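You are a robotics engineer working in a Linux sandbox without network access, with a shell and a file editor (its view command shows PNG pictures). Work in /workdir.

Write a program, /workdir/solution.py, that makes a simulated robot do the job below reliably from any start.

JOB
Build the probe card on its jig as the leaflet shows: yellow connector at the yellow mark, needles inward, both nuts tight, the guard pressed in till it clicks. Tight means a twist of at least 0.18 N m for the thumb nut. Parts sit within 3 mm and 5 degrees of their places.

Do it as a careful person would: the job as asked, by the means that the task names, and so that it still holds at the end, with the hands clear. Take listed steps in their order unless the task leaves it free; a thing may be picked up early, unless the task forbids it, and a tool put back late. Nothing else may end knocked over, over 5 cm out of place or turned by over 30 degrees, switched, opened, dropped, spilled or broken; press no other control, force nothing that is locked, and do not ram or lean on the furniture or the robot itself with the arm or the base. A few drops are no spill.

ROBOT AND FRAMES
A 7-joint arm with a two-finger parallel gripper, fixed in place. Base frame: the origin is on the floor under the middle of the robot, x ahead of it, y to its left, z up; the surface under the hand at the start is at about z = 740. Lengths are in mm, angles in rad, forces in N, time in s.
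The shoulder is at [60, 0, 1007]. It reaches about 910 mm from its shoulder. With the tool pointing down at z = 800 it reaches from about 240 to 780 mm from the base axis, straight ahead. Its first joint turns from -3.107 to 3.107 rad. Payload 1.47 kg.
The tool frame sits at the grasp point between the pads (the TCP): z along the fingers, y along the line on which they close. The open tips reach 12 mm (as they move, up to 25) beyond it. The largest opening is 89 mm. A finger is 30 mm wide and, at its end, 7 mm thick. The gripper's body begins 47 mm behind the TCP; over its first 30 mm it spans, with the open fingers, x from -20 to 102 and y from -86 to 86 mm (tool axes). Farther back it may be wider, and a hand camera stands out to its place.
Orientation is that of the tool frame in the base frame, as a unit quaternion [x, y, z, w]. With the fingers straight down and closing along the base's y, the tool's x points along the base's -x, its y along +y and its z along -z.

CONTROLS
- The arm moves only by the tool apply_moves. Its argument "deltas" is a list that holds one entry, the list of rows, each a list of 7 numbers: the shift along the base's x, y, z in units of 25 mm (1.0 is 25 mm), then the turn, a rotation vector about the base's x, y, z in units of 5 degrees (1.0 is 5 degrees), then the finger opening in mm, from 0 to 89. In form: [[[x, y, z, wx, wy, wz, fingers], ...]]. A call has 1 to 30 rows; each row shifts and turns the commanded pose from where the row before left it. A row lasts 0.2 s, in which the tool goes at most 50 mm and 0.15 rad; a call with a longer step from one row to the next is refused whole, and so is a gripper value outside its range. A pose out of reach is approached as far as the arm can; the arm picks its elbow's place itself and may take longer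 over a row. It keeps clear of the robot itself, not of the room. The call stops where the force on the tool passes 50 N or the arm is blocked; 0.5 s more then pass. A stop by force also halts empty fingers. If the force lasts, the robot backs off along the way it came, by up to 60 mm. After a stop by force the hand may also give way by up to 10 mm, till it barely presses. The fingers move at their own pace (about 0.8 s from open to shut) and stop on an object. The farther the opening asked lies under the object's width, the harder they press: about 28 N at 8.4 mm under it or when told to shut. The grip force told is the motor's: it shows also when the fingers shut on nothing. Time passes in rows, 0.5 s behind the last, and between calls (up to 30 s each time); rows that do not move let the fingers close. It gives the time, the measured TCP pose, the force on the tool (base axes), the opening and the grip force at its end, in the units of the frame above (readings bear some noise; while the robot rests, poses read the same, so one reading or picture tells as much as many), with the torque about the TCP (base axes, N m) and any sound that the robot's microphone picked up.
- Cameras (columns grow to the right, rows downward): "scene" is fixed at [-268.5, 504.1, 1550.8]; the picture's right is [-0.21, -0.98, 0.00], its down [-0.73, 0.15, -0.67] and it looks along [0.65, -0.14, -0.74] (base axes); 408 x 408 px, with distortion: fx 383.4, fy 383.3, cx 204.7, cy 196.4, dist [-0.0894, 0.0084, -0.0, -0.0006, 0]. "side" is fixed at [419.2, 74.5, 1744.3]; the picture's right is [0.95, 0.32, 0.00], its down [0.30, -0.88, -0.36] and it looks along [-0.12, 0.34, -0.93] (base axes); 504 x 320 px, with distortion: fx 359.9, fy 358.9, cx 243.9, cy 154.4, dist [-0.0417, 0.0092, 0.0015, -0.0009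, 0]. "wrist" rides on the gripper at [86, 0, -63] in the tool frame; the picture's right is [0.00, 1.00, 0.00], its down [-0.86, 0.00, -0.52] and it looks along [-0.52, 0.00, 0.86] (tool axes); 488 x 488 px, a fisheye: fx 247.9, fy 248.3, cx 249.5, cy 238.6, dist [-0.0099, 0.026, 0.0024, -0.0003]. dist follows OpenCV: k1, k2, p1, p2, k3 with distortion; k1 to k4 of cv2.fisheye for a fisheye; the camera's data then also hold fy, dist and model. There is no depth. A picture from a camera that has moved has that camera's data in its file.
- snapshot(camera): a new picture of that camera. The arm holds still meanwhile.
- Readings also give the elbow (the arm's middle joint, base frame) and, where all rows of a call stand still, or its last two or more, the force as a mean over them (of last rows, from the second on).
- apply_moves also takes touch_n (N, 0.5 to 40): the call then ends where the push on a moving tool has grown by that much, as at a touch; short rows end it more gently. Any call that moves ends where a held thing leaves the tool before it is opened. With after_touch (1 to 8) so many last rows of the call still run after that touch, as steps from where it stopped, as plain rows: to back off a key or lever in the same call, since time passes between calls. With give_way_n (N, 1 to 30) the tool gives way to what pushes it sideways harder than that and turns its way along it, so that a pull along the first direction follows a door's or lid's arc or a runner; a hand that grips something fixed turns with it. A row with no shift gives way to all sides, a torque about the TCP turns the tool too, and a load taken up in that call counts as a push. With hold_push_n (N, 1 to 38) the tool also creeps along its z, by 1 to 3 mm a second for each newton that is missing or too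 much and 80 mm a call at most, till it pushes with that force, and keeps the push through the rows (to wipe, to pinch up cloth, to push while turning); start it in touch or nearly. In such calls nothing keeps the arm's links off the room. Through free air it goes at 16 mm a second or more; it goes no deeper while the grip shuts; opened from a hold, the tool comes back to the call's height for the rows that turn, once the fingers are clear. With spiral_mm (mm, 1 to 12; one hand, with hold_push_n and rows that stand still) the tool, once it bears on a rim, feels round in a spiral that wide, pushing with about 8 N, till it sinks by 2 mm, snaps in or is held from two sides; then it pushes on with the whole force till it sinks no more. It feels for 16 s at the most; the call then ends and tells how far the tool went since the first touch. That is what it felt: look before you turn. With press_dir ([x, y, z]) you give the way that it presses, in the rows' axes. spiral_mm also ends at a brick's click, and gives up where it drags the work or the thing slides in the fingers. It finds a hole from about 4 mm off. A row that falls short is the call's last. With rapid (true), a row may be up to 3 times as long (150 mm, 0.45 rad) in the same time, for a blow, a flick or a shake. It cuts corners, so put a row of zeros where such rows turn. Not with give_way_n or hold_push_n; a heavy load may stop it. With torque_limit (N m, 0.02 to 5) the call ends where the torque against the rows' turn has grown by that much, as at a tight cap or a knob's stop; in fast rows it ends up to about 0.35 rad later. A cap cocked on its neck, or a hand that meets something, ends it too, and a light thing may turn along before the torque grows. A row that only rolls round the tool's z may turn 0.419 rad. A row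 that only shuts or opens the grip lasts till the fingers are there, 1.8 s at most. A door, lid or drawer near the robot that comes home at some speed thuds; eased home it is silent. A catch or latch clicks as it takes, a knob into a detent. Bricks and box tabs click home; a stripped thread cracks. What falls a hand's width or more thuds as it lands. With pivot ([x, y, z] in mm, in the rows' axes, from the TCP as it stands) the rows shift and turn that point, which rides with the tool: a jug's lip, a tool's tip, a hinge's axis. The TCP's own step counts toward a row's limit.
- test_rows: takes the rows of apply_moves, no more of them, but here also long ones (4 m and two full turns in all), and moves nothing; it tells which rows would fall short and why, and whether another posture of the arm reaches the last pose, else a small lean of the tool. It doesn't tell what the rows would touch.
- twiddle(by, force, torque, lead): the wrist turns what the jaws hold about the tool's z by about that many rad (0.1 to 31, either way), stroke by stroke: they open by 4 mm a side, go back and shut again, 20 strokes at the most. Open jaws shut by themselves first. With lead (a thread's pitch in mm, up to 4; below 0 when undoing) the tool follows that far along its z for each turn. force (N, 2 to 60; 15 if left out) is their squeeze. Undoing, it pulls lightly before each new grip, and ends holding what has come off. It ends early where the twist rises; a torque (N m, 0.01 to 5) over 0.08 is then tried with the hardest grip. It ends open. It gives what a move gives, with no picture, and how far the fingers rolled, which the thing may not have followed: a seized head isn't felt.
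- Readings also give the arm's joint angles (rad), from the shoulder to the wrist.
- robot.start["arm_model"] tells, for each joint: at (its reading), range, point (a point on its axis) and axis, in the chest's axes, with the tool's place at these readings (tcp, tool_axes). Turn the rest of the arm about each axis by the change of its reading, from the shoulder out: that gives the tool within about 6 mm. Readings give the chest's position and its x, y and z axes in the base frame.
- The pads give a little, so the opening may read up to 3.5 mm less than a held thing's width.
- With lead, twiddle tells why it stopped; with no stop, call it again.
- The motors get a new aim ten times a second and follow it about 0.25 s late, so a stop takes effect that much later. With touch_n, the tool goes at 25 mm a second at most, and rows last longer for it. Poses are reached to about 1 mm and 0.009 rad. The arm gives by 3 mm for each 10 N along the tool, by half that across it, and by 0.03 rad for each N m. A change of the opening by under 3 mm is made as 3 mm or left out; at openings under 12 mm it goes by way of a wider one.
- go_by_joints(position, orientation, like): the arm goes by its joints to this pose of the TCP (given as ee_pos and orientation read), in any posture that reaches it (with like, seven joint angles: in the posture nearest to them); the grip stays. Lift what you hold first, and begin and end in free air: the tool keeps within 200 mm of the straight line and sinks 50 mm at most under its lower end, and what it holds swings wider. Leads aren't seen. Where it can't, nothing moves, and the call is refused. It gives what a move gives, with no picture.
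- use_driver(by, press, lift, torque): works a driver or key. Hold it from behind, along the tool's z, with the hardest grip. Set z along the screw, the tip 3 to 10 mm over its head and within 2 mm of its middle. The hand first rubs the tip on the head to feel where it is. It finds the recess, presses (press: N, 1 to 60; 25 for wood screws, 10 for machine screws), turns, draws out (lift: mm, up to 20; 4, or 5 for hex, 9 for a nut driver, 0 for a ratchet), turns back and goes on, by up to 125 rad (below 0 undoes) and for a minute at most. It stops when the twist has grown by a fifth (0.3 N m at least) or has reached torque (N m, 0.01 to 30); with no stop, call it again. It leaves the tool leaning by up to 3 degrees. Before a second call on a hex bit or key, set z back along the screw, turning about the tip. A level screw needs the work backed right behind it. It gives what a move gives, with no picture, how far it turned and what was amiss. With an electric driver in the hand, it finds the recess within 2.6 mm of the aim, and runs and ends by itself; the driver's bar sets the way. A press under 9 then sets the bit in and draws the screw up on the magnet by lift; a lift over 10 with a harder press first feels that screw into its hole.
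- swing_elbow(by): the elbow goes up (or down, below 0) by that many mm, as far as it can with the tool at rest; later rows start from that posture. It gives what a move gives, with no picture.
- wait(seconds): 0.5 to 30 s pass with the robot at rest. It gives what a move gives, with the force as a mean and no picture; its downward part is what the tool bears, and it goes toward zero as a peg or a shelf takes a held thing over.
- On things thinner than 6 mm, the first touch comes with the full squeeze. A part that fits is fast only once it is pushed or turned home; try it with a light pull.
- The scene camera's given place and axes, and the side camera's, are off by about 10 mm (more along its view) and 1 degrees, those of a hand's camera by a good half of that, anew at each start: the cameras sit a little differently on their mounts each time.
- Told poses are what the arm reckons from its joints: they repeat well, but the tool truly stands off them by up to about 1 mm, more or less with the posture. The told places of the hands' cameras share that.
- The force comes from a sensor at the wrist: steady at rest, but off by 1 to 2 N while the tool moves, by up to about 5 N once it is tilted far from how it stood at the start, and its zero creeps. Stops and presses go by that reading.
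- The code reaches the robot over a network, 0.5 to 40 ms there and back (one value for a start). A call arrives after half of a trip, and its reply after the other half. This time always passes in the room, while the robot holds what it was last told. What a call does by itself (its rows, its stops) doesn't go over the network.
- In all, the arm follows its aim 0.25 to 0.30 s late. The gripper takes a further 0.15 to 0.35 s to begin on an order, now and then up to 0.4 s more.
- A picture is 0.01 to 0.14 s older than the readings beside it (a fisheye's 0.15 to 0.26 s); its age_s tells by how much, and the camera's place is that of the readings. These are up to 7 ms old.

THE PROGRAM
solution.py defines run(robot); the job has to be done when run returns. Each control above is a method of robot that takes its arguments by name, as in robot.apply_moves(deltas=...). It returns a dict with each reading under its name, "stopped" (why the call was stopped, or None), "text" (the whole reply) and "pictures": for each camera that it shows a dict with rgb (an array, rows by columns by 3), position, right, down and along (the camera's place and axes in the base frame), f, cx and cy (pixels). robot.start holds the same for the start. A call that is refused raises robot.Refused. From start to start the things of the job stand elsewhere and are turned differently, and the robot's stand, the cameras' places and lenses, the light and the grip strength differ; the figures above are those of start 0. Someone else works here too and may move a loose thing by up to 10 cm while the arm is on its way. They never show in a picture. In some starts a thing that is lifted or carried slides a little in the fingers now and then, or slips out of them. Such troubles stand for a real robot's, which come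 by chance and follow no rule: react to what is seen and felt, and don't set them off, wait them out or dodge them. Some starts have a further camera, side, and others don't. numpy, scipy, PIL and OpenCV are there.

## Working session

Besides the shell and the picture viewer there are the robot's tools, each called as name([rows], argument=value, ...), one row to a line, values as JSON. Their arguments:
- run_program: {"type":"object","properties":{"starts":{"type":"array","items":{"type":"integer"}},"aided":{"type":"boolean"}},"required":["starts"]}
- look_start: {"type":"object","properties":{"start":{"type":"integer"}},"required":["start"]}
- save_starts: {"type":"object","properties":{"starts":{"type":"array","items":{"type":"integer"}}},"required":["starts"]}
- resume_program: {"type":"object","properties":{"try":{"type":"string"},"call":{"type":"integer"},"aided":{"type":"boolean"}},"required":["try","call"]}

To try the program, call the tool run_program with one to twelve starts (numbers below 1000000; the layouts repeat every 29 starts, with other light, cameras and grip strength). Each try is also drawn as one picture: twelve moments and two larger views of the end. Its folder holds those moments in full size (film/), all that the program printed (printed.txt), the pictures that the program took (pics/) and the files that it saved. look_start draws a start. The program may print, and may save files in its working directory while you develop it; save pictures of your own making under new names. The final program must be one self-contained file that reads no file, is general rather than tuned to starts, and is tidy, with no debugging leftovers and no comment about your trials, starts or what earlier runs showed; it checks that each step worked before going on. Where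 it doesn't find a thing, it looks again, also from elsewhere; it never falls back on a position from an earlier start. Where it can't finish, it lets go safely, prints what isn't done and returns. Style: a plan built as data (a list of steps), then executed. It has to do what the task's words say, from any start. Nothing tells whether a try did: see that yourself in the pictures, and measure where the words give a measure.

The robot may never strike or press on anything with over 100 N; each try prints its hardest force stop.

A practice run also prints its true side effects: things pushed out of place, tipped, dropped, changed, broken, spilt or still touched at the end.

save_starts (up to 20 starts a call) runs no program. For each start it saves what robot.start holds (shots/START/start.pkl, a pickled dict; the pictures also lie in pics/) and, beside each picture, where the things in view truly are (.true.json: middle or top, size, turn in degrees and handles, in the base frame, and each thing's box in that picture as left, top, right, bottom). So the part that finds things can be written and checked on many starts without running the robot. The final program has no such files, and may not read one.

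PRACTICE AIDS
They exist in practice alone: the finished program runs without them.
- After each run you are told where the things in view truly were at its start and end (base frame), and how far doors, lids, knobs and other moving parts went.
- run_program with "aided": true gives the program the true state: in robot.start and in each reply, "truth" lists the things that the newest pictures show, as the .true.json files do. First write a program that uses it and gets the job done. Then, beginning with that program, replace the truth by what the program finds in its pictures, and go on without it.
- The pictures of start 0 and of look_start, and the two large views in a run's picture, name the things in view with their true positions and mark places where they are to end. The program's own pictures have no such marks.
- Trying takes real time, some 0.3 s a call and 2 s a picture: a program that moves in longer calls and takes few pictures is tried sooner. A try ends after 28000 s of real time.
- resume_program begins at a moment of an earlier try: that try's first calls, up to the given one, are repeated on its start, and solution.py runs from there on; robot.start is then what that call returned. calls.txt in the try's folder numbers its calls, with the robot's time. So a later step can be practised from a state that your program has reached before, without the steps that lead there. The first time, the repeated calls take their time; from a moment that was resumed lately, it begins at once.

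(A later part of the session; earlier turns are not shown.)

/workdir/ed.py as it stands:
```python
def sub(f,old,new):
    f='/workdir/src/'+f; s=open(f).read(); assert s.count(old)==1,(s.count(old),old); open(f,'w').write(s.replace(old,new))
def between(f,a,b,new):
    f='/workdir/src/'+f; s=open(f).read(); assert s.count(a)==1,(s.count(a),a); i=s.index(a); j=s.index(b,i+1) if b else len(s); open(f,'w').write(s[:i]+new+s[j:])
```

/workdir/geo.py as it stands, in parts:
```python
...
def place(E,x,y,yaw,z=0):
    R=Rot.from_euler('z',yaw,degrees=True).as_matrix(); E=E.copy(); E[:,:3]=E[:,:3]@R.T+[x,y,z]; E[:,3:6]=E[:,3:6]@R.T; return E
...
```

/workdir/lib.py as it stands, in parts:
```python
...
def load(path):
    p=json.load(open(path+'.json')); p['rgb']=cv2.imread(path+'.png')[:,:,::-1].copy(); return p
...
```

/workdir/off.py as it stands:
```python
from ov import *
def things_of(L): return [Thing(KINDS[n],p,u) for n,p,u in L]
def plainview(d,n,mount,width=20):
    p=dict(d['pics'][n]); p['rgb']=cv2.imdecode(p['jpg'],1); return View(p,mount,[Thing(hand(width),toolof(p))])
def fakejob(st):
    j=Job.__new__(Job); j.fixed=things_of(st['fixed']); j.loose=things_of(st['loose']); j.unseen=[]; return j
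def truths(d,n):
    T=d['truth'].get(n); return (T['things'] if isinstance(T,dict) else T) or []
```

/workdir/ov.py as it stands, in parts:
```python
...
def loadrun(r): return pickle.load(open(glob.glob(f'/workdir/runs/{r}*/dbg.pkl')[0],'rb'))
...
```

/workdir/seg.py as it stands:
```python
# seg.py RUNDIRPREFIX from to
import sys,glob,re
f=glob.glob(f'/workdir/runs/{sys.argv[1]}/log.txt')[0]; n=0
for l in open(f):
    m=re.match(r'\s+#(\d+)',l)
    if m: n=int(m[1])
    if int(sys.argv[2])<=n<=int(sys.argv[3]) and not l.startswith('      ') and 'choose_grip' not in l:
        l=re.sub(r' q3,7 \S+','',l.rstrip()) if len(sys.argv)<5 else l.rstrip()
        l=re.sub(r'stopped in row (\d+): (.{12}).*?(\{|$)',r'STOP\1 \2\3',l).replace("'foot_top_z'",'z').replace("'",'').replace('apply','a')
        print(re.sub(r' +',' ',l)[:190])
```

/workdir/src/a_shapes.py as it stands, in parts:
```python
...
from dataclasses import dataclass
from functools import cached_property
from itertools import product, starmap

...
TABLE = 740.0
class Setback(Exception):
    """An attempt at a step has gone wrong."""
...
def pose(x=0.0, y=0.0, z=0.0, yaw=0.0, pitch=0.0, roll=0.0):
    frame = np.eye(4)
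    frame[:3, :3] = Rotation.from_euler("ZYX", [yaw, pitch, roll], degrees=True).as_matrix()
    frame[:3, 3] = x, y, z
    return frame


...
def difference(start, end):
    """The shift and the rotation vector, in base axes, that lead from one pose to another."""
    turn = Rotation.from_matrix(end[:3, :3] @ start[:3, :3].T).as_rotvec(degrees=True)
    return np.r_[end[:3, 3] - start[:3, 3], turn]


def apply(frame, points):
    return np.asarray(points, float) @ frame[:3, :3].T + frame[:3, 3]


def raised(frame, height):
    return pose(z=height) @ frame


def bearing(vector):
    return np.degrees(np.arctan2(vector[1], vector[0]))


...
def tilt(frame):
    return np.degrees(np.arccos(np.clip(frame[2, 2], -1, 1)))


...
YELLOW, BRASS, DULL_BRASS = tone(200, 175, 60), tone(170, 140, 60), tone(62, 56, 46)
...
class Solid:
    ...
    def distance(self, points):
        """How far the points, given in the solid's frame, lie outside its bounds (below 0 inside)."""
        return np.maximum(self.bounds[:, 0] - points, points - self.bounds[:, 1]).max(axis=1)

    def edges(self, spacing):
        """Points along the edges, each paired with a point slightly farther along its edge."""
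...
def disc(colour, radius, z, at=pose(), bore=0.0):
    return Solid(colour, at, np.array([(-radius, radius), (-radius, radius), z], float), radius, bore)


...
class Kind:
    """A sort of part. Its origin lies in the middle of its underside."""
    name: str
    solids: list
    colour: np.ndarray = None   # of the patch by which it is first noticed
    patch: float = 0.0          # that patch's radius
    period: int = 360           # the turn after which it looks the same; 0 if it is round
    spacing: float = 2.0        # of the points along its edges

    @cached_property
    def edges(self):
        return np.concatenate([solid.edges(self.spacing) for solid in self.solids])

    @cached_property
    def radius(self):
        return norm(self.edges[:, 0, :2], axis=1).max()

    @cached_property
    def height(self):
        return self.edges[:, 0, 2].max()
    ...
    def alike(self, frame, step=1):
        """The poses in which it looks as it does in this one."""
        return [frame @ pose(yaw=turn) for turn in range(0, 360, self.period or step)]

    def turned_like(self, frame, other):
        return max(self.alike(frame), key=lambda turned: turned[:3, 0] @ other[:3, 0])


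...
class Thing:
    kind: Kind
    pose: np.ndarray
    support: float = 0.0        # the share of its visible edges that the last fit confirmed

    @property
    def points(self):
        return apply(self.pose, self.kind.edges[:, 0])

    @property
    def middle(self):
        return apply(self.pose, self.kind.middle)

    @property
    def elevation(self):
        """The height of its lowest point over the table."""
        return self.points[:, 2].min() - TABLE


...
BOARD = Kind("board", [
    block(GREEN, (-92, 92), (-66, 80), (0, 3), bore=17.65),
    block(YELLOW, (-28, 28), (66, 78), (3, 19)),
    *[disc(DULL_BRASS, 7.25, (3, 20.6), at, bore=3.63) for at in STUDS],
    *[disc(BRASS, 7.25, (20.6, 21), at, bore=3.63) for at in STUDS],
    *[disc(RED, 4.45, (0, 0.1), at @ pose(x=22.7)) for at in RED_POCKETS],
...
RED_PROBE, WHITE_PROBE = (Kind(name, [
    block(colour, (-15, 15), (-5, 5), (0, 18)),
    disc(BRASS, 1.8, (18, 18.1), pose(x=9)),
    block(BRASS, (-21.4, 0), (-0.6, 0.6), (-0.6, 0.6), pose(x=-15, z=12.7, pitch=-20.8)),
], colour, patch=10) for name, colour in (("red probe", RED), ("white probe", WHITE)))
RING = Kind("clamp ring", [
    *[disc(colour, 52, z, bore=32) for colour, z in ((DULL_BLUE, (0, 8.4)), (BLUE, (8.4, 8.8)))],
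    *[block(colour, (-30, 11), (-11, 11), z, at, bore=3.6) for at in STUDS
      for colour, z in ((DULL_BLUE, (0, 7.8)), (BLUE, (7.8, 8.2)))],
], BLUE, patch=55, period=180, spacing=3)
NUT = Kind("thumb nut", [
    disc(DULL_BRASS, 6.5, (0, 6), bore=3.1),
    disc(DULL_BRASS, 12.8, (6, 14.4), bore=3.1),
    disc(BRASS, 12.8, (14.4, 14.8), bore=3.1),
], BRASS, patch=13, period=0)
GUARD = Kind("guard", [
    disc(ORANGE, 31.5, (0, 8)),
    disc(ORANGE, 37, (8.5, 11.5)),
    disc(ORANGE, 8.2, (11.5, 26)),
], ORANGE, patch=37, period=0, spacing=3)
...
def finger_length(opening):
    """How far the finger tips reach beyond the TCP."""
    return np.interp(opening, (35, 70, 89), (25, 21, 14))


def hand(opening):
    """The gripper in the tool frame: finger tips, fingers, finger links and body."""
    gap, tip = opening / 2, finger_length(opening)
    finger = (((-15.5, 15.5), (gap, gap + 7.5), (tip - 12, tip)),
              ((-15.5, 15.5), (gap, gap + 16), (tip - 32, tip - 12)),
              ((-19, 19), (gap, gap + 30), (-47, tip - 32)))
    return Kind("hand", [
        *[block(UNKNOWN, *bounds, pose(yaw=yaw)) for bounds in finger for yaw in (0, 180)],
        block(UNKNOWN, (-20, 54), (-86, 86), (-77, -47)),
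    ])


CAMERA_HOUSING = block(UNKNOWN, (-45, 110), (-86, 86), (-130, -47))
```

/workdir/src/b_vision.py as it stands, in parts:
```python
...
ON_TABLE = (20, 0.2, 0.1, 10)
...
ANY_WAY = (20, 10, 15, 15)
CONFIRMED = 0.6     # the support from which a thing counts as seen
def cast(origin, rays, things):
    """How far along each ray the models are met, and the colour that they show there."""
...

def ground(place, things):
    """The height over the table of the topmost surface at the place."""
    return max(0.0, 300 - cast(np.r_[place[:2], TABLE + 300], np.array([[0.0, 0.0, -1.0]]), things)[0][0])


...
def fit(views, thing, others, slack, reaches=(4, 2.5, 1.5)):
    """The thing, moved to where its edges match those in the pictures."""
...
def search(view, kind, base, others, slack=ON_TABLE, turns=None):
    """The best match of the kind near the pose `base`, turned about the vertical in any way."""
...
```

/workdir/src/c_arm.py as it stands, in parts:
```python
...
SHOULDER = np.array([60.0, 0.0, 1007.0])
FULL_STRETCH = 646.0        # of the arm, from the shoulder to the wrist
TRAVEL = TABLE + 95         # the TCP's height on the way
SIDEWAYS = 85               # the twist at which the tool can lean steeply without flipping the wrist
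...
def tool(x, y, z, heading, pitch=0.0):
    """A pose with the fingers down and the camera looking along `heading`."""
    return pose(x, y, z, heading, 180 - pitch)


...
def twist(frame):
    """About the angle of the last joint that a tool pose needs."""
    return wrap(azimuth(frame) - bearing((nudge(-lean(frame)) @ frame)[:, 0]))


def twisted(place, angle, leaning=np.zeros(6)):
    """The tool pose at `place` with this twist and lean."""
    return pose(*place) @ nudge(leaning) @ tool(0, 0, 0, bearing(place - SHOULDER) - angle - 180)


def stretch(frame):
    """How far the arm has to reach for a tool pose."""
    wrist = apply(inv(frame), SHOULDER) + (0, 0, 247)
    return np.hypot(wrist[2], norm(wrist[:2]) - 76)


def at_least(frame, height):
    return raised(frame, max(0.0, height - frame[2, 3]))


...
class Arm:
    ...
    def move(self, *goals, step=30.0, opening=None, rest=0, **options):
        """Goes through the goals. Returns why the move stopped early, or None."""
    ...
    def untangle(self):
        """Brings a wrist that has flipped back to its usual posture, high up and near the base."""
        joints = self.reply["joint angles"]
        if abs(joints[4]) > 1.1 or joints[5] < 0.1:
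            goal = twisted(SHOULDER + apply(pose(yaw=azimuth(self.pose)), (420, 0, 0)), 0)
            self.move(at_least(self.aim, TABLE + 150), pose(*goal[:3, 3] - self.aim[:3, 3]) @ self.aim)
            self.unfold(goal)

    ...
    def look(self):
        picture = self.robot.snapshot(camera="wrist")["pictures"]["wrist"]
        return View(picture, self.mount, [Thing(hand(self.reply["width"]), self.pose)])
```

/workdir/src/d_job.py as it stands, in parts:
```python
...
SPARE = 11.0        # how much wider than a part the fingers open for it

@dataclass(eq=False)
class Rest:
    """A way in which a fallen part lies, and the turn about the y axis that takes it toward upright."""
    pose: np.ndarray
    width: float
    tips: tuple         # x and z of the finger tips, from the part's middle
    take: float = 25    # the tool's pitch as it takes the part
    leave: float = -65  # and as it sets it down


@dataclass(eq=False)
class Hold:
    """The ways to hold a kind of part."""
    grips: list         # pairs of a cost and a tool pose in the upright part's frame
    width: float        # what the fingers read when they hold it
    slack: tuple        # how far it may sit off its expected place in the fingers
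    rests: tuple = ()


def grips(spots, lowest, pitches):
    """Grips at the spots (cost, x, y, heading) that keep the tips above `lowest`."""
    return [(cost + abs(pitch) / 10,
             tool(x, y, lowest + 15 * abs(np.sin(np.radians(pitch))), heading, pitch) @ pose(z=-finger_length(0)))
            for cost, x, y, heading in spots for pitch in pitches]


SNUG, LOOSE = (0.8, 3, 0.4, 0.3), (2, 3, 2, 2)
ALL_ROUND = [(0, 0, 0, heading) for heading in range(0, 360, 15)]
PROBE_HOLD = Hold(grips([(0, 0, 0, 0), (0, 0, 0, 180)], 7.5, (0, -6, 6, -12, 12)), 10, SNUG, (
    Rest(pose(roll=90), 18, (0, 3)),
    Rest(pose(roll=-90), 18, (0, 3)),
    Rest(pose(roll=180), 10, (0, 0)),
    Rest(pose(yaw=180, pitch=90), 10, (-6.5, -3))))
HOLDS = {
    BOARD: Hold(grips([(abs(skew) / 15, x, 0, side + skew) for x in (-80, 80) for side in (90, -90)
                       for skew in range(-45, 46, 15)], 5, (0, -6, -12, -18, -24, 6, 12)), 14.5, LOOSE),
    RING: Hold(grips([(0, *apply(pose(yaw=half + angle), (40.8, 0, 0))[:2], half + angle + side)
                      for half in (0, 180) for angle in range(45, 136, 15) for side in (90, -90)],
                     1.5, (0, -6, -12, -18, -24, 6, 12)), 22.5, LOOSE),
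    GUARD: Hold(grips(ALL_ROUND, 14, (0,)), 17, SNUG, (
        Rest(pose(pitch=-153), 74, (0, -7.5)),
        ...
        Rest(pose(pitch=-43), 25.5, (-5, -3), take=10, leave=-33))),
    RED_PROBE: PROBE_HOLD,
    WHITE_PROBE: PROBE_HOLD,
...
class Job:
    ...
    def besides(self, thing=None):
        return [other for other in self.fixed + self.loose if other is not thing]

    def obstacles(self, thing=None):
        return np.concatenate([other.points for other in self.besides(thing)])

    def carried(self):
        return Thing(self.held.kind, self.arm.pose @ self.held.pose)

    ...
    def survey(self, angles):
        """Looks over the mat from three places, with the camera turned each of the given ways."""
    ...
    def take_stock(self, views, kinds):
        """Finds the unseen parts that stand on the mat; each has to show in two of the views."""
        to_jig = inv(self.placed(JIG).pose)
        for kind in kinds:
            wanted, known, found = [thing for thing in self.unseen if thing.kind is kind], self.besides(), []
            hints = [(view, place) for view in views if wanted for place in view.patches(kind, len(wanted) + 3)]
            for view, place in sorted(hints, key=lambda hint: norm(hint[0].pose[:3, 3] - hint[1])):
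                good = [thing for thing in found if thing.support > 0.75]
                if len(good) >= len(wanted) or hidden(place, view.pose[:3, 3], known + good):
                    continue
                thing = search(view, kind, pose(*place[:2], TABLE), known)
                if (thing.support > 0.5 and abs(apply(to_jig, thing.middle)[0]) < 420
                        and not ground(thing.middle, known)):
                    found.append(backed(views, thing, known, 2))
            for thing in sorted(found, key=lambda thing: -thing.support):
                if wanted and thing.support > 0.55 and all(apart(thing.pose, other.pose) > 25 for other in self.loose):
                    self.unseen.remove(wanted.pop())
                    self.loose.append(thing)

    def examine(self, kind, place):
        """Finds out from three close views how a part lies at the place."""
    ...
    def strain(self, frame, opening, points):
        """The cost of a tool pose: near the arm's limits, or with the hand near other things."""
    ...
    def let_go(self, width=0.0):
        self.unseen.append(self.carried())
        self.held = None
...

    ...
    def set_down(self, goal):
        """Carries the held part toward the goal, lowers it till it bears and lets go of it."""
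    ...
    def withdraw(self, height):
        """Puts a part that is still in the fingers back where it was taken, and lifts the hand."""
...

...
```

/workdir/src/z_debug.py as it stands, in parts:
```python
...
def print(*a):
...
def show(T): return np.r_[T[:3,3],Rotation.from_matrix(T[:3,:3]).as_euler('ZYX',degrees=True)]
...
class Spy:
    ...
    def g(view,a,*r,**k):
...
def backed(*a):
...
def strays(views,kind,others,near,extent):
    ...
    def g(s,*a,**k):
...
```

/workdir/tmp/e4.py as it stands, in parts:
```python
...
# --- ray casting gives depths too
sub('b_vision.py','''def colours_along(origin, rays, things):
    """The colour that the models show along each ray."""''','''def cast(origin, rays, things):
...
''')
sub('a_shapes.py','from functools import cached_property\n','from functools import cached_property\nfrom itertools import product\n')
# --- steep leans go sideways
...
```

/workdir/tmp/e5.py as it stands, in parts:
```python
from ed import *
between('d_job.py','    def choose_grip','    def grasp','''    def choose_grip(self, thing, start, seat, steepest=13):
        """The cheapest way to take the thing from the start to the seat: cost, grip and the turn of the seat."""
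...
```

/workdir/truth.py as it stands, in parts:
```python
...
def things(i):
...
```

```bash
cd /workdir && export PYTHONPATH=.:$PYTHONPATH && cat > tmp/o4.py <<'E'
from off import *
import re
for run,call,kind in (('026_start0',183,RING),('026_start5',461,RING),('026_start5',29,BOARD),('026_start1',32,BOARD),('025_start26',29,BOARD)):
    d=loadrun(run); st=d['states'][max(k for k in d['states'] if k<=call)]; j=fakejob(st)
    miss=[t for t in j.loose if t.kind is kind][0]; j.loose.remove(miss)
    ns=[n for n in sorted(d['pics']) if n>call][:6]; views=[plainview(d,n,st['mount']) for n in ns]
    T=[x for n in ns for x in truths(d,n) if kind.name.split()[-1] in x['name']][0]
    t=time.time(); print(run,kind.name,T['centre'],T['tilt'],strays(views,kind,j.besides(),miss.middle,400),round(time.time()-t,1))
    j.unseen=[miss]; j.take_stock(views,(kind,)); print('   stock',[(round(t.support,2),show(t.pose)[:4]) for t in j.loose if t.kind is kind])
E
python3 tmp/o4.py; python3 seg.py 026_start1 112 150 | grep -v "^ #.* a[0-9][0-9] \|strays" | cut -c1-170 | head -24
```

```text
026_start0 clamp ring [431.0, 317.0, 756.0] 10 [array([427.8 , 317.97, 760.15])] 0.9
   stock [(np.float64(0.58), array([427.76, 319.18, 740.09,  84.01]))]
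026_start5 clamp ring [584.0, 353.0, 755.0] 6 [array([583.88, 356.03, 757.6 ])] 0.7
   stock [(np.float64(0.58), array([588.75, 352.21, 740.01, 127.02]))]
026_start5 board [301.0, 555.0, 761.0] 5 [array([299.8 , 477.37, 757.86])] 0.4
   stock [(np.float64(0.55), array([294.98, 552.44, 740.11, 128.84]))]
026_start1 board [464.0, 322.0, 771.0] 5 [array([437.54, 322.15, 763.67])] 0.4
   stock []
025_start26 board [382.0, 510.0, 751.0] 0 [array([351.41, 466.3 , 749.43])] 0.4
   stock [(np.float64(0.9), array([ 376.88,  514.37,  740.24, -140.29]))]
 #113 a2 p[503.1, 389.0, 842.7] w19.9 F[0.3, -0.4, 0.2]
 examine 24.3s (red probe, np.float64(0.88), array([508.39, 396.04, 764.6 , -21.27, -9.32, 79.45]), tilt, 80, elev, np.float64(17.6), "TRUE [ 0.53 -0.41 -0.3 ] {yaw: -21.
 grasp red probe [ 3.64 21.83 13.48 -9.16 1.7 100.41] twist 62
 #120 a1 p[504.2, 387.7, 812.6] w28.8 F[0.0, -0.4, 0.8]
 #121 a5 {touch_n: 5} p[503.8, 387.3, 788.8] w28.8 F[0.1, -0.3, 0.2]
 #122 a2 p[503.7, 387.3, 789.6] w18.8 F[0.1, -0.3, 0.6]
 #125 a2 p[428.5, 576.4, 771.7] w29.7 F[-0.1, -0.5, 0.2]
 examine 15.5s (red probe, np.float64(0.87), array([435. , 584.09, 747.89, -28.67, -0.97, 98.72]), tilt, 99, elev, np.float64(0.0), "TRUE [ 0.66 -1.25 0.73] {yaw: -29.0, 
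 grasp red probe [ 0.38 22.24 6.01 -0.96 -0.15 81.28] twist 86
 #133 a2 p[429.6, 576.2, 791.0] w29.7 F[0.0, -0.5, 0.3]
 #134 a5 {touch_n: 5} p[429.9, 576.4, 769.0] w29.7 F[0.0, -0.1, 0.4]
 #135 a2 p[429.9, 576.4, 769.0] w17.9 F[0.1, -0.3, 0.8]
 #138 a2 p[428.2, 578.0, 769.1] w28.8 F[0.3, -0.5, 0.3]
 examine 17.1s (red probe, np.float64(0.81), array([432.83, 585.48, 746.95, -27.6 , -0.6 , 95.86]), tilt, 96, elev, np.float64(0.0), "TRUE [ 0.37 -0.94 -0.26] {yaw: -27.0
 #145 a7 p[419.5, 582.1, 834.7] w28.8 F[0.7, -0.2, 0.1]
 grasp red probe [ -10.3 25.63 6.79 -155.71 -2.42 -84.66] twist -94
 #146 a2 p[418.6, 582.0, 793.5] w28.8 F[0.7, -0.3, 0.2]
 #147 a5 {touch_n: 5} p[419.4, 582.1, 771.5] w28.8 F[0.6, -0.4, -0.1]
 #148 a2 p[419.4, 582.1, 771.4] w17.9 F[0.6, -0.4, 0.3]
```

```bash
cd /workdir && export PYTHONPATH=.:$PYTHONPATH && cp -r src tmp/src_026 && cat > tmp/e6.py <<'E'
from ed import *
# ---- shapes
sub('a_shapes.py','from functools import cached_property\n','from functools import cached_property, lru_cache\n')
sub('a_shapes.py','def hand(opening):','@lru_cache\ndef hand(opening):')
sub('a_shapes.py','''    @cached_property
    def middle(self):
        return np.array([0, 0, self''','''    @property
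    def large(self):
        return self.radius > 60

    @cached_property
    def middle(self):
        return np.array([0, 0, self''')
sub('a_shapes.py','''    disc(DULL_BRASS, 6.5, (0, 6), bore=3.1),
''','''    disc(BRASS, 6.2, (-0.05, 0), bore=3.3),
    disc(DULL_BRASS, 6.5, (0, 6), bore=3.1),
    disc(BRASS, 12.5, (5.95, 6), bore=6.7),
''')
sub('b_vision.py','''def ground(place, things):
    """The height over the table of the topmost surface at the place."""
    return max(0.0, 300 - cast(np.r_[place[:2], TABLE + 300], np.array([[0.0, 0.0, -1.0]]), things)[0][0])
''','''def surface(place, things, extent=0):
    """Points on what lies topmost within `extent` of the place, be it the table or one of the things."""
    origin, across = np.r_[place[:2], TABLE + 1e5], range(-extent, extent + 1, 2)
    rays = np.array([(x, y, -1e5) for x in across for y in across])
    return origin + rays * np.minimum(1, cast(origin, rays, things)[0])[:, None]
''')
sub('d_job.py','not ground(thing.middle, known)','surface(thing.middle, known)[0, 2] < TABLE + 1')
# ---- holds
between('d_job.py','@dataclass(eq=False)\nclass Rest','def grips','''@dataclass(eq=False)
class Rest:
    """A way in which a part comes to lie, such that the fingers can close on it along the y axis."""
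    pose: np.ndarray
    width: float
    turn: float = 0.0   # about that axis, that takes it toward upright


@dataclass(eq=False)
class Hold:
    """The ways to hold a kind of part."""
    grips: list         # pairs of a cost and a tool pose in the upright part's frame
    width: float        # what the fingers read when they hold it
    slack: tuple        # how far it may sit off its expected place in the fingers
    core: tuple = ()    # the bounds of the region that the fingers may pinch when it has fallen
    fallen: tuple = ()

    @property
    def rests(self):
        return Rest(pose(), self.width), *self.fallen


''')
between('d_job.py','PROBE_HOLD = ','HOLDS = {','''PROBE_HOLD = Hold(grips([(0, 0, 0, 0), (0, 0, 0, 180)], 7.5, (0, -6, 6, -12, 12)), 10, SNUG,
                  core=((-14, -4, 1), (14, 4, 17)),
                  fallen=(Rest(pose(roll=90), 18, 90), Rest(pose(roll=-90), 18, 90),
                          Rest(pose(roll=180), 10, 90), Rest(pose(yaw=180, pitch=90), 10, 90)))
''')
between('d_job.py','    GUARD: Hold(','    RED_PROBE: PROBE','''    GUARD: Hold(grips(ALL_ROUND, 14, (0,)), 17, SNUG, core=((0, 0, 8), (0, 0, 12)),
                fallen=(Rest(pose(), 74), Rest(pose(pitch=-153), 74, 90), Rest(pose(pitch=180), 74, 90))),
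    NUT: Hold(grips(ALL_ROUND, 5.5, (0,)), 25.5, SNUG, core=((0, 0, 6.5), (0, 0, 14.3)),
              fallen=(Rest(pose(pitch=180), 25.5, 90), Rest(pose(pitch=-90), 25.5, 90),
                      Rest(pose(pitch=-43), 25.5, 43))),
''')
E
sed -n '/^def grips/,/^SNUG/p' src/d_job.py >/dev/null; python3 - <<'E'
exec(open('/workdir/dev.py').read())
print(GUARD.middle,NUT.middle,RED_PROBE.middle)
E
```

```text
[0.   0.   8.48] [0.   0.   9.26] [0.   0.   9.42]
```

```bash
cd /workdir && export PYTHONPATH=.:$PYTHONPATH && python3 - <<'E'
s=open('tmp/e6.py').read()
s=s.replace('''    fallen: tuple = ()

    @property
    def rests(self):
        return Rest(pose(), self.width), *self.fallen
''','''    rests: tuple = (Rest(pose(), 0),)
''').replace('''                  fallen=(Rest(pose(roll=90), 18, 90), Rest(pose(roll=-90), 18, 90),''','''                  rests=(Rest(pose(), 10), Rest(pose(roll=90), 18, 90), Rest(pose(roll=-90), 18, 90),''').replace('''                          Rest(pose(roll=180), 10, 90)''','''                         Rest(pose(roll=180), 10, 90)''').replace('''                fallen=(Rest(pose(), 74)''','''                rests=(Rest(pose(), 74)''').replace('''              fallen=(Rest(pose(pitch=180), 25.5, 90), Rest(pose(pitch=-90), 25.5, 90),
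                      Rest(pose(pitch=-43), 25.5, 43))),''','''              rests=(Rest(pose(), 25.5), Rest(pose(pitch=180), 25.5, 90), Rest(pose(pitch=-90), 25.5, 90),
                     Rest(pose(pitch=-43), 25.5, 43))),''')
s+=r"""
sub('d_job.py','SNUG, LOOSE = ','''def pinches(kind, rest):
    \"\"\"Yields the ways to pinch a part at rest: a cost, the tips' pose from the core's middle, and a turn.

    Those that cannot set it down turned toward upright cost more: they only take it to where the hand has room.
    \"\"\"
    bounds = np.array(HOLDS[kind].core)
    centred = rest.pose @ pose(*-bounds.mean(axis=0))
    core = apply(centred, list(product(*np.linspace(*bounds, 9).T)))
    floors = {turn: apply(pose(pitch=turn) @ centred, kind.edges[:, 0])[:, 2].min() for turn in (0, rest.turn)}

    def clear(tips, turn):
        return apply(pose(pitch=turn) @ tips, [(-15.5, 0, 0), (15.5, 0, 0)])[:, 2].min() > floors[turn] + 1.2

    for way, pitch, shift, depth in product((1, -1), (-65, -15, 0, 12, 25), range(-18, 19, 3), range(-4, 13, 2)):
        tips = tool(0, 0, 0, 90 - 90 * way, pitch) @ pose(x=shift, z=depth)
        x, _, z = apply(inv(tips), core).T
        bite = np.mean(np.clip((15 - abs(x)) / 4, 0, 1) * np.clip(-z / 2, 0, 1))
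        if bite > 0.06 and clear(tips, 0):
            if rest.turn and -66 < pitch - way * rest.turn < 26 and clear(tips, rest.turn):
                yield 2.5 / bite + abs(pitch) / 20, tips, rest.turn
            yield 20 + 1 / bite + abs(pitch) / 10, tips, 0


SNUG, LOOSE = ''')
sub('d_job.py','ATTEMPTS = 7','ATTEMPTS = 9')
# ---- bookkeeping
sub('d_job.py','''        self.held = None        # the part in the fingers, posed in the tool frame
        self.taken_at = None    # the tool pose in which it was picked up
''','''        self.part = None        # the one among them that was last taken
        self.held = None        # that part while it is in the fingers, posed in the tool frame
        self.taken_at = None    # the tool pose in which it was taken
        self.misses = []        # the tool poses in which the fingers failed to get a part
''')
sub('d_job.py','''    def obstacles(self, thing=None):
        return np.concatenate([other.points for other in self.besides(thing)])
''','''    def obstacles(self, thing=None):
        \"\"\"Points on the edges of the things other than this one, and on the surfaces round it.\"\"\"
        others = self.besides(thing)
        around = [surface(thing.middle, others, 40 + int(thing.kind.radius))] if thing else []
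        return np.concatenate([other.points for other in others] + around)
''')
sub('d_job.py','def take_stock(self, views, kinds):','def take_stock(self, views, kinds, least):')
sub('d_job.py','if wanted and thing.support > 0.55 and all','if wanted and thing.support > least and all')
sub('d_job.py','self.take_stock(self.survey((-60, 60)) + views, HOLDS)','self.take_stock(self.survey((-60, 60)) + views, HOLDS, CONFIRMED)')
between('d_job.py','    def examine','    # ------------------------------------------------------------ picking up','''    def examine(self, kind, place):
        \"\"\"Finds out from three close views how a part lies at the place.\"\"\"
        others, points, views = self.besides(), self.obstacles(), []
        above = np.r_[place[:2], max(TRAVEL, place[2] + 65 + kind.patch)]
        for angle in (110, 0, -110):
            frames = [twisted(above, angle + swing) for swing in (0, 25, -25, 50, -50)]
            self.arm.travel(min(frames, key=lambda frame: round(self.strain(frame, points, 20), 0)), opening=20)
            views.append(self.arm.look())
        places, found = strays(views, kind, others, place, 2 * kind.patch + 10)[:1], []
        for place, rest in product(places + [place] * (kind.large or not places), HOLDS[kind].rests):
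            start = Thing(kind, pose(*place) @ rest.pose @ pose(*-kind.middle))
            drop = start.elevation + TABLE - surface(place, others)[0, 2]
            for view, lower in product(views, (drop,) if -8 < drop < 7 else (drop, min(3, start.elevation))):
                seen = search(view, kind, raised(start.pose, -lower), others, ANY_WAY if kind.large else ON_TABLE)
                found.append(backed(views, fit(views, seen, others, ANY_WAY, (8, 5, 3, 2)), others, 3))
        best = max(found, key=lambda thing: thing.support + 0.04 * (tilt(thing.pose) < 10))
        if best.elevation < 3:
            best.pose = raised(best.pose, -best.elevation)
        return best

''')
between('d_job.py','    def strain','    def bring_nearer','''    def strain(self, frame, points, *openings):
        \"\"\"The cost of a tool pose: near the arm's limits, with the hand near the points, or tried in vain before.\"\"\"
        reach = max(stretch(frame), stretch(at_least(frame, TRAVEL)))
        least, most = (0, 172) if tilt(frame) > 135 else (SIDEWAYS - 20, SIDEWAYS + 25)
        if reach > FULL_STRETCH or not least <= abs(twist(frame)) <= most:
            return np.inf
        local = apply(inv(frame), points[norm(points - frame[:3, 3], axis=1) < 220])
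        near = local[np.abs(local).max(axis=1) < 80]
        fingers = min(solid.distance(apply(inv(solid.frame), near)).min(initial=99)
                      for opening in openings for solid in hand(opening).solids[:-1])
        housing = CAMERA_HOUSING.distance(local).min(initial=99)
        return (max(0, reach - FULL_STRETCH + 8) / 4 + (abs(twist(frame)) / 150) ** 8
                + max(0, 3 - fingers) + max(0, 20 - housing) / 5 + COLLIDING * (min(fingers, housing) < 0.3)
                + 8 * sum(norm(frame - miss) < 4 for miss in self.misses))

    def choose_grip(self, thing, start, seat, steepest=13):
        \"\"\"The cheapest way to take the thing from the start to the seat: cost, grip and the turn of the seat.\"\"\"
        hold, points, options = HOLDS[thing.kind], self.obstacles(thing), []
        for cost, grip in hold.grips:
            if 180 - tilt(grip) < steepest:
                cost += self.strain(start @ grip, points, hold.width + SPARE)
                options += [(cost + self.strain(turned @ grip, points, hold.width + SPARE), grip, inv(seat) @ turned)
                            for turned in thing.kind.alike(seat, 30) if cost < np.inf]
        return min(options, key=lambda option: option[0], default=(np.inf, None, None))

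    def grasp(self, thing, goal, width, leeway=2.5):
        \"\"\"Comes down over the thing, to within the leeway of the goal, and shuts the fingers on it.\"\"\"
        arm = self.arm
        self.misses.append(goal)
        arm.move(raised(goal, 22))
        if arm.move(goal, step=5, touch_n=5) and arm.pose[2, 3] > goal[2, 3] + leeway:
            raise Setback(f"the fingers met something over the {thing.kind.name}")
        found = arm.grip(0)
        self.part, self.held, self.taken_at = thing, Thing(thing.kind, inv(arm.pose) @ thing.pose), arm.pose
        if abs(found - width) > 3.5:
            self.let_go(width)
            raise Setback(f"the fingers closed to {found:.0f} mm on the {thing.kind.name}")
        self.misses.pop()

    def take(self, thing, seat, steepest=13):
        \"\"\"Takes the loose thing, after a close look, in a way that suits the seat. Returns the turn of the seat.\"\"\"
        kind, width = thing.kind, HOLDS[thing.kind].width
        transfer(thing, self.loose, self.unseen)
        for _ in range(3):
            cost, grip, turn = self.choose_grip(thing, thing.pose, seat, steepest)
            if cost == np.inf:
                raise Setback(f"the {kind.name} cannot be reached")
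            self.arm.travel(at_least(raised(thing.pose @ grip, 35), TRAVEL - 10), opening=width + SPARE)
            seen = search(self.arm.look(), kind, thing.pose, self.fixed)
            if seen.support < CONFIRMED:
                raise Setback(f"the {kind.name} is not where it was seen")
            before, thing.pose = thing.pose, kind.turned_like(seen.pose, thing.pose)
            change = difference(before, thing.pose)
            if norm(change[:3]) < 8 and norm(change[3:]) < 12:
                break
        self.grasp(thing, thing.pose @ grip, width)
        return turn

''')
sub('d_job.py','''        points, outline = self.obstacles(thing), thing.kind.edges[:, 0]
''','''        points, outline = np.concatenate([other.points for other in self.besides(thing)]), thing.kind.edges[:, 0]
''')
sub('d_job.py','''        self.unseen.pop()
        thing.pose = place
        self.loose.append(thing)
''','''        thing.pose = place
        transfer(thing, self.unseen, self.loose)
''')
sub('d_job.py',' if thing.kind is step.kind and tilt(thing.pose) < 20}',' if thing.kind is step.kind}')
sub('d_job.py','self.held.kind.radius > 60','self.held.kind.large')
sub('d_job.py','part.kind.radius > 60','part.kind.large')
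sub('d_job.py','step.kind.radius > 60','step.kind.large')
sub('d_job.py','''        self.unseen.append(self.carried())
        self.held = None
''','''        self.part.pose, self.held = self.carried().pose, None
''')
sub('d_job.py','view, part = self.arm.look(), self.unseen[-1]','view, part = self.arm.look(), self.part')
sub('d_job.py','''        self.unseen.remove(part)
        self.fixed.append(seen)
''','''        part.pose = seen.pose
        transfer(part, self.unseen, self.fixed)
''')
sub('d_job.py','class Job:','''def transfer(thing, source, target):
    source.remove(thing)
    target.append(thing)


class Job:''')
sub('d_job.py','''SPARE = 11.0        # how much wider than a part the fingers open for it
''','''SPARE = 11.0        # how much wider than a part the fingers open for it
COLLIDING = 25.0    # the cost of a tool pose in which the hand would touch something else
''')
between('d_job.py','    def ways_up','    # ------------------------------------------------------------ the whole','''    def lies_ready(self, thing):
        \"\"\"Whether the part is about upright, with room for one of its usual grips.\"\"\"
        hold, points = HOLDS[thing.kind], self.obstacles(thing)
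        costs = [self.strain(thing.pose @ grip, points, hold.width + SPARE) for _, grip in hold.grips]
        return not hold.core or tilt(thing.pose) < 35 and (min(costs) < 12 or min(costs) == np.inf)

    def ways_up(self, thing):
        \"\"\"Yields, for a fallen part: a cost, a tool pose, the part's width, and the tool's lean once it is turned.\"\"\"
        hold = HOLDS[thing.kind]
        centre = apply(thing.pose, np.mean(hold.core, axis=0))
        for rest in hold.rests:
            frames = [frame @ inv(rest.pose) for frame in thing.kind.alike(thing.pose, 15)]
            frames = [frame for frame in frames if tilt(frame) < 48]
            for frame, (cost, tips, turn) in product(frames, pinches(thing.kind, rest) if frames else ()):
                yaw, slope, roll = Rotation.from_matrix(frame[:3, :3]).as_euler("ZYX", degrees=True)
                goal = pose(*centre, yaw, slope, roll * (abs(roll) > 10)) @ tips @ pose(z=-finger_length(rest.width))
                yield cost + (abs(slope) + 2 * abs(roll)) / 10, goal, rest.width, pose(pitch=turn) @ tips

    def turn_over(self, thing):
        \"\"\"Lifts a fallen part in the best of these ways and sets it down in the open.\"\"\"
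        points, best = self.obstacles(thing), (np.inf,)
        for cost, goal, width, leaving in sorted(self.ways_up(thing), key=lambda way: way[0]):
            for spare in (SPARE, 5) if cost < best[0] else ():
                total = cost + (SPARE - spare) / 2 + self.strain(goal, points, width + spare, width - 6)
                best = min(best, (total, goal, width, spare, leaving), key=lambda way: way[0])
        if best[0] == np.inf:
            raise Setback(f"the fallen {thing.kind.name} cannot be taken")
        _, goal, width, spare, leaving = best
        self.arm.travel(at_least(raised(goal, 35), TRAVEL), opening=width + spare)
        self.grasp(thing, goal, width, leeway=5)
        points = self.obstacles()

        def resting(spot, angle):
            frame = twisted(spot, angle) @ inv(tool(0, 0, 0, bearing(-leaving[:, 0]))) @ leaving
            frame = pose(*spot - apply(frame, self.held.middle)) @ frame
            return raised(frame, -Thing(thing.kind, frame @ self.held.pose).elevation)

        def drawback(frame):
            room, reach = norm(points[:, :2] - frame[:2, 3], axis=1).min(), norm(frame[:2, 3] - SHOULDER[:2])
            return max(0, 130 - room) / 10 + abs(reach - 500) / 40 + self.strain(frame, points, width + SPARE)

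        self.set_down(min(starmap(resting, product(self.spots, (SIDEWAYS, -SIDEWAYS))), key=drawback))

    def retrieve(self, missing, views):
        \"\"\"Looks for an unseen part and stands it up in the open unless it lies ready.\"\"\"
        kind = missing.kind
        for place in [missing.middle] * kind.large + strays(views, kind, self.besides(), missing.middle, 400):
            for _ in range(6):
                seen = self.examine(kind, place)
                if seen.support < 0.55 or any(norm(seen.middle - other.middle) < 8
                                              for other in self.besides() if other.kind is kind):
                    break
                missing.pose, missing.support = seen.pose, seen.support
                if self.lies_ready(missing):
                    return transfer(missing, self.unseen, self.loose)
                self.turn_over(missing)
                place = missing.middle

    def recover(self, attempt):
        \"\"\"Empties the hand, looks over the mat afresh and retrieves the parts that do not lie ready.\"\"\"
        self.withdraw(TRAVEL)
        self.arm.untangle()
        views = self.survey(((60, -60), (100, -20), (20, -100))[attempt % 3])
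        for thing in list(self.loose):
            if backed(views, thing, self.besides(thing), 2).support < 0.45:
                transfer(thing, self.loose, self.unseen)
        self.take_stock(views, (BOARD, RING), 0.8)
        for missing in sorted(self.unseen, key=lambda thing: -thing.kind.radius):
            self.retrieve(missing, views)

''')
"""
open('tmp/e6.py','w').write(s)
E
python3 tmp/e6.py && cat > tmp/o5.py <<'E'
from off import *
L=pickle.load(open('tmp/layouts.pkl','rb'))
class Stop(Exception): pass
def plan(j,th):
    out={}
    class A:
        def travel(s,*a,**k): out['open']=k['opening']
    j.arm=A(); j.misses=[]
    def grasp(thing,goal,width,leeway):
        j.held=Thing(thing.kind,inv(goal)@thing.pose); out['g']=goal; out['w']=width
    def sd(f):
        part=f@j.held.pose; g=out['g']
        print(f"   take pitch {np.degrees(np.arcsin(-g[2,0])):.0f} roll {np.degrees(np.arcsin(g[2,1])):.0f} tw {twist(g):.0f} open {out['open']} strain {j.strain(g,j.obstacles(th),out['open'],out['w']-6):.1f} core in tips {apply(inv(g@pose(z=finger_length(out['w'])))@th.pose,np.mean(HOLDS[th.kind].core,0)).round(1)} | leave pitch {np.degrees(np.arcsin(-f[2,0])):.0f} tw {twist(f):.0f} at {f[:3,3].round()} part z {part[:3,2].round(2)} x_z {part[2,0]:.2f} {time.time()-t:.1f}s")
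    j.grasp=grasp; j.set_down=sd; t=time.time()
    if j.lies_ready(th): print('   ready')
    else: j.turn_over(th)
def job(st):
    j=fakejob(st); P=[t.middle for t in j.loose]; j.spots=st.get('spots') or [(p+q)/2 for i,p in enumerate(P) for q in P[i:]]; return j
if __name__=='__main__':
  for run,call,kind,p in (('026_start1',260,RED_PROBE,[507.52,381.98,767.38,-149.12,0.72,-89.19]),('026_start2',159,WHITE_PROBE,[506.31,281.52,745.08,146.96,0.38,88.3]),('026_start3',116,WHITE_PROBE,[504.96,368.43,761.78,111.28,0.31,70.34]),('026_start4',148,WHITE_PROBE,[549.51,351.65,764.62,-32.93,12.18,-81.04]),('026_start5',329,WHITE_PROBE,[309.1,308.08,745.1,-81.76,0.4,-89.71]),('026_start5',581,NUT,[440.5,426.3,780.5,0,171,0]),('026_start2',116,WHITE_PROBE,[503.62,438.86,761.45,110.78,-8.74,-8.42])):
    d=loadrun(run); j=job(d['states'][max(k for k in d['states'] if k<=call)]); print(run,call); plan(j,Thing(kind,pose(*p)))
  j=job(L[0]); j.loose=j.loose[:2]
  for kind in (RED_PROBE,NUT,GUARD):
    for r in HOLDS[kind].rests[1:]:
      for yaw in (0,130):
        th=Thing(kind,pose(300,330,760,yaw)@r.pose); th.pose=raised(th.pose,-th.elevation); print(kind.name,show(r.pose)[3:],yaw,end=''); plan(j,th)
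E
python3 tmp/o5.py 2>&1 | grep -v -i "gimbal\|return np.r_"
```

```text
<string>:532: RuntimeWarning: invalid value encountered in arcsin
026_start1 260
   take pitch -1 roll -0 tw 9 open 29.0 strain 0.5 core in tips [12.  0. -2.] | leave pitch 0 tw -86 at [283. 456. 768.] part z [0.5  0.87 0.01] x_z 0.00 0.7s
026_start2 159
   take pitch 25 roll 0 tw 65 open 23 strain 3.3 core in tips [ 0. -0.  4.] | leave pitch -65 tw 88 at [176. 482. 767.] part z [0.17 0.99 0.  ] x_z -1.00 1.0s
026_start3 116
   take pitch 0 roll 20 tw -73 open 29.0 strain 2.2 core in tips [15. -0. -0.] | leave pitch 0 tw -87 at [200. 488. 770.] part z [0.33 0.94 0.  ] x_z -0.00 1.7s
026_start4 148
   take pitch 13 roll 0 tw -111 open 29.0 strain 31.8 core in tips [ 0. -0.  4.] | leave pitch -65 tw 88 at [237. 457. 767.] part z [-0.47 -0.88  0.  ] x_z -1.00 2.6s
026_start5 329
   take pitch -0 roll 0 tw -50 open 29.0 strain 0.6 core in tips [15.  0. -2.] | leave pitch 0 tw 87 at [ 91. 471. 768.] part z [-0.01 -1.    0.01] x_z -0.00 0.8s
026_start5 581
   take pitch -9 roll -0 tw 48 open 36.5 strain 30.7 core in tips [-9. -0.  0.] | leave pitch 0 tw 84 at [530. 173. 769.] part z [ 0. -0. -1.] x_z -0.00 28.2s
026_start2 116
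   take pitch -9 roll -0 tw -67 open 21.0 strain 2.5 core in tips [ 9. -0.  0.] | leave pitch 0 tw -86 at [210. 474. 775.] part z [-0.05 -0.14  0.99] x_z 0.00 4.1s
red probe [ 0.  0. 90.] 0   take pitch 25 roll 0 tw -125 open 29.0 strain 1.2 core in tips [-0.  0.  4.] | leave pitch -65 tw -88 at [519. 158. 767.] part z [-0.96 -0.29  0.  ] x_z -1.00 0.3s
red probe [ 0.  0. 90.] 130   take pitch 25 roll 0 tw 102 open 29.0 strain 1.5 core in tips [ 0. -0.  4.] | leave pitch -65 tw -88 at [519. 158. 767.] part z [-0.96 -0.29  0.  ] x_z -1.00 0.3s
red probe [  0.   0. -90.] 0   take pitch 25 roll 0 tw -124 open 29.0 strain 1.2 core in tips [-0.  0.  4.] | leave pitch -65 tw -88 at [518. 157. 767.] part z [0.96 0.29 0.  ] x_z -1.00 0.3s
red probe [  0.   0. -90.] 130   take pitch 25 roll 0 tw 103 open 29.0 strain 1.5 core in tips [-0. -0.  4.] | leave pitch -65 tw -88 at [518. 157. 767.] part z [ 0.96  0.29 -0.  ] x_z -1.00 0.3s
red probe [  0.   0. 180.] 0   take pitch 25 roll 0 tw -124 open 21.0 strain 2.2 core in tips [-3. -0. -0.] | leave pitch -65 tw -88 at [517. 162. 768.] part z [-0.29  0.96 -0.  ] x_z -1.00 0.3s
red probe [  0.   0. 180.] 130   take pitch 25 roll 0 tw 102 open 21.0 strain 2.1 core in tips [-3. -0.  0.] | leave pitch -65 tw -88 at [517. 162. 768.] part z [-0.29  0.96 -0.  ] x_z -1.00 0.3s
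red probe [180.  90.   0.] 0   take pitch 25 roll 0 tw -123 open 21.0 strain 0.7 core in tips [-9.  0. -2.] | leave pitch -65 tw -87 at [470. 152. 767.] part z [0. 0. 1.] x_z 0.00 0.3s
red probe [180.  90.   0.] 130   take pitch 25 roll 0 tw 100 open 21.0 strain 0.9 core in tips [-9. -0. -2.] | leave pitch -65 tw -87 at [470. 152. 767.] part z [0. 0. 1.] x_z -0.00 0.3s
thumb nut [180.   0. 180.] 0   take pitch -0 roll 0 tw -6 open 36.5 strain 0.6 core in tips [-9. -0. -2.] | leave pitch 0 tw 84 at [469. 160. 767.] part z [-0.  0. -1.] x_z -0.00 2.6s
thumb nut [180.   0. 180.] 130   take pitch -0 roll 0 tw -1 open 36.5 strain 0.6 core in tips [ 9. -0. -2.] | leave pitch 0 tw -86 at [468. 159. 767.] part z [-0. -0. -1.] x_z -0.00 2.4s
thumb nut [  0. -90.   0.] 0   take pitch 25 roll 0 tw -123 open 36.5 strain 0.2 core in tips [-6.  0.  0.] | leave pitch -65 tw -87 at [517. 163. 766.] part z [-0.  0.  1.] x_z -0.00 0.6s
thumb nut [  0. -90.   0.] 130   take pitch -65 roll -0 tw -80 open 36.5 strain 1.3 core in tips [-6. -0. -0.] | leave pitch 25 tw 83 at [473. 154. 771.] part z [ 0. -0.  1.] x_z 0.00 0.6s
thumb nut [  0. -43.   0.] 0   take pitch 0 roll 0 tw -124 open 36.5 strain 0.2 core in tips [-9.  0. -6.] | leave pitch -43 tw -86 at [467. 162. 770.] part z [0. 0. 1.] x_z -0.00 1.3s
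thumb nut [  0. -43.   0.] 130   take pitch 0 roll 0 tw 102 open 36.5 strain 0.0 core in tips [-9.  0. -6.] | leave pitch -43 tw -86 at [467. 162. 770.] part z [0. 0. 1.] x_z -0.00 1.3s
guard [180. -27. 180.] 0   take pitch 25 roll 0 tw -124 open 85.0 strain 0.2 core in tips [-3.  0. -4.] | leave pitch -65 tw -86 at [469. 157. 783.] part z [-0.27  0.85  0.45] x_z 0.89 2.1s
guard [180. -27. 180.] 130   take pitch 25 roll 0 tw 102 open 85.0 strain 0.0 core in tips [-3. -0. -4.] | leave pitch -65 tw -86 at [469. 157. 783.] part z [-0.27  0.85  0.45] x_z 0.89 2.2s
guard [180.   0. 180.] 0   take pitch 25 roll 0 tw -95 open 85.0 strain 0.0 core in tips [-0.  0. -4.] | leave pitch -65 tw -87 at [469. 156. 784.] part z [-0.3   0.95 -0.  ] x_z 0.87 6.6s
guard [180.   0. 180.] 130   take pitch 25 roll 0 tw 88 open 85.0 strain 0.0 core in tips [-0. -0. -4.] | leave pitch -65 tw -87 at [469. 156. 784.] part z [-0.3   0.95 -0.  ] x_z 0.97 7.2s
```

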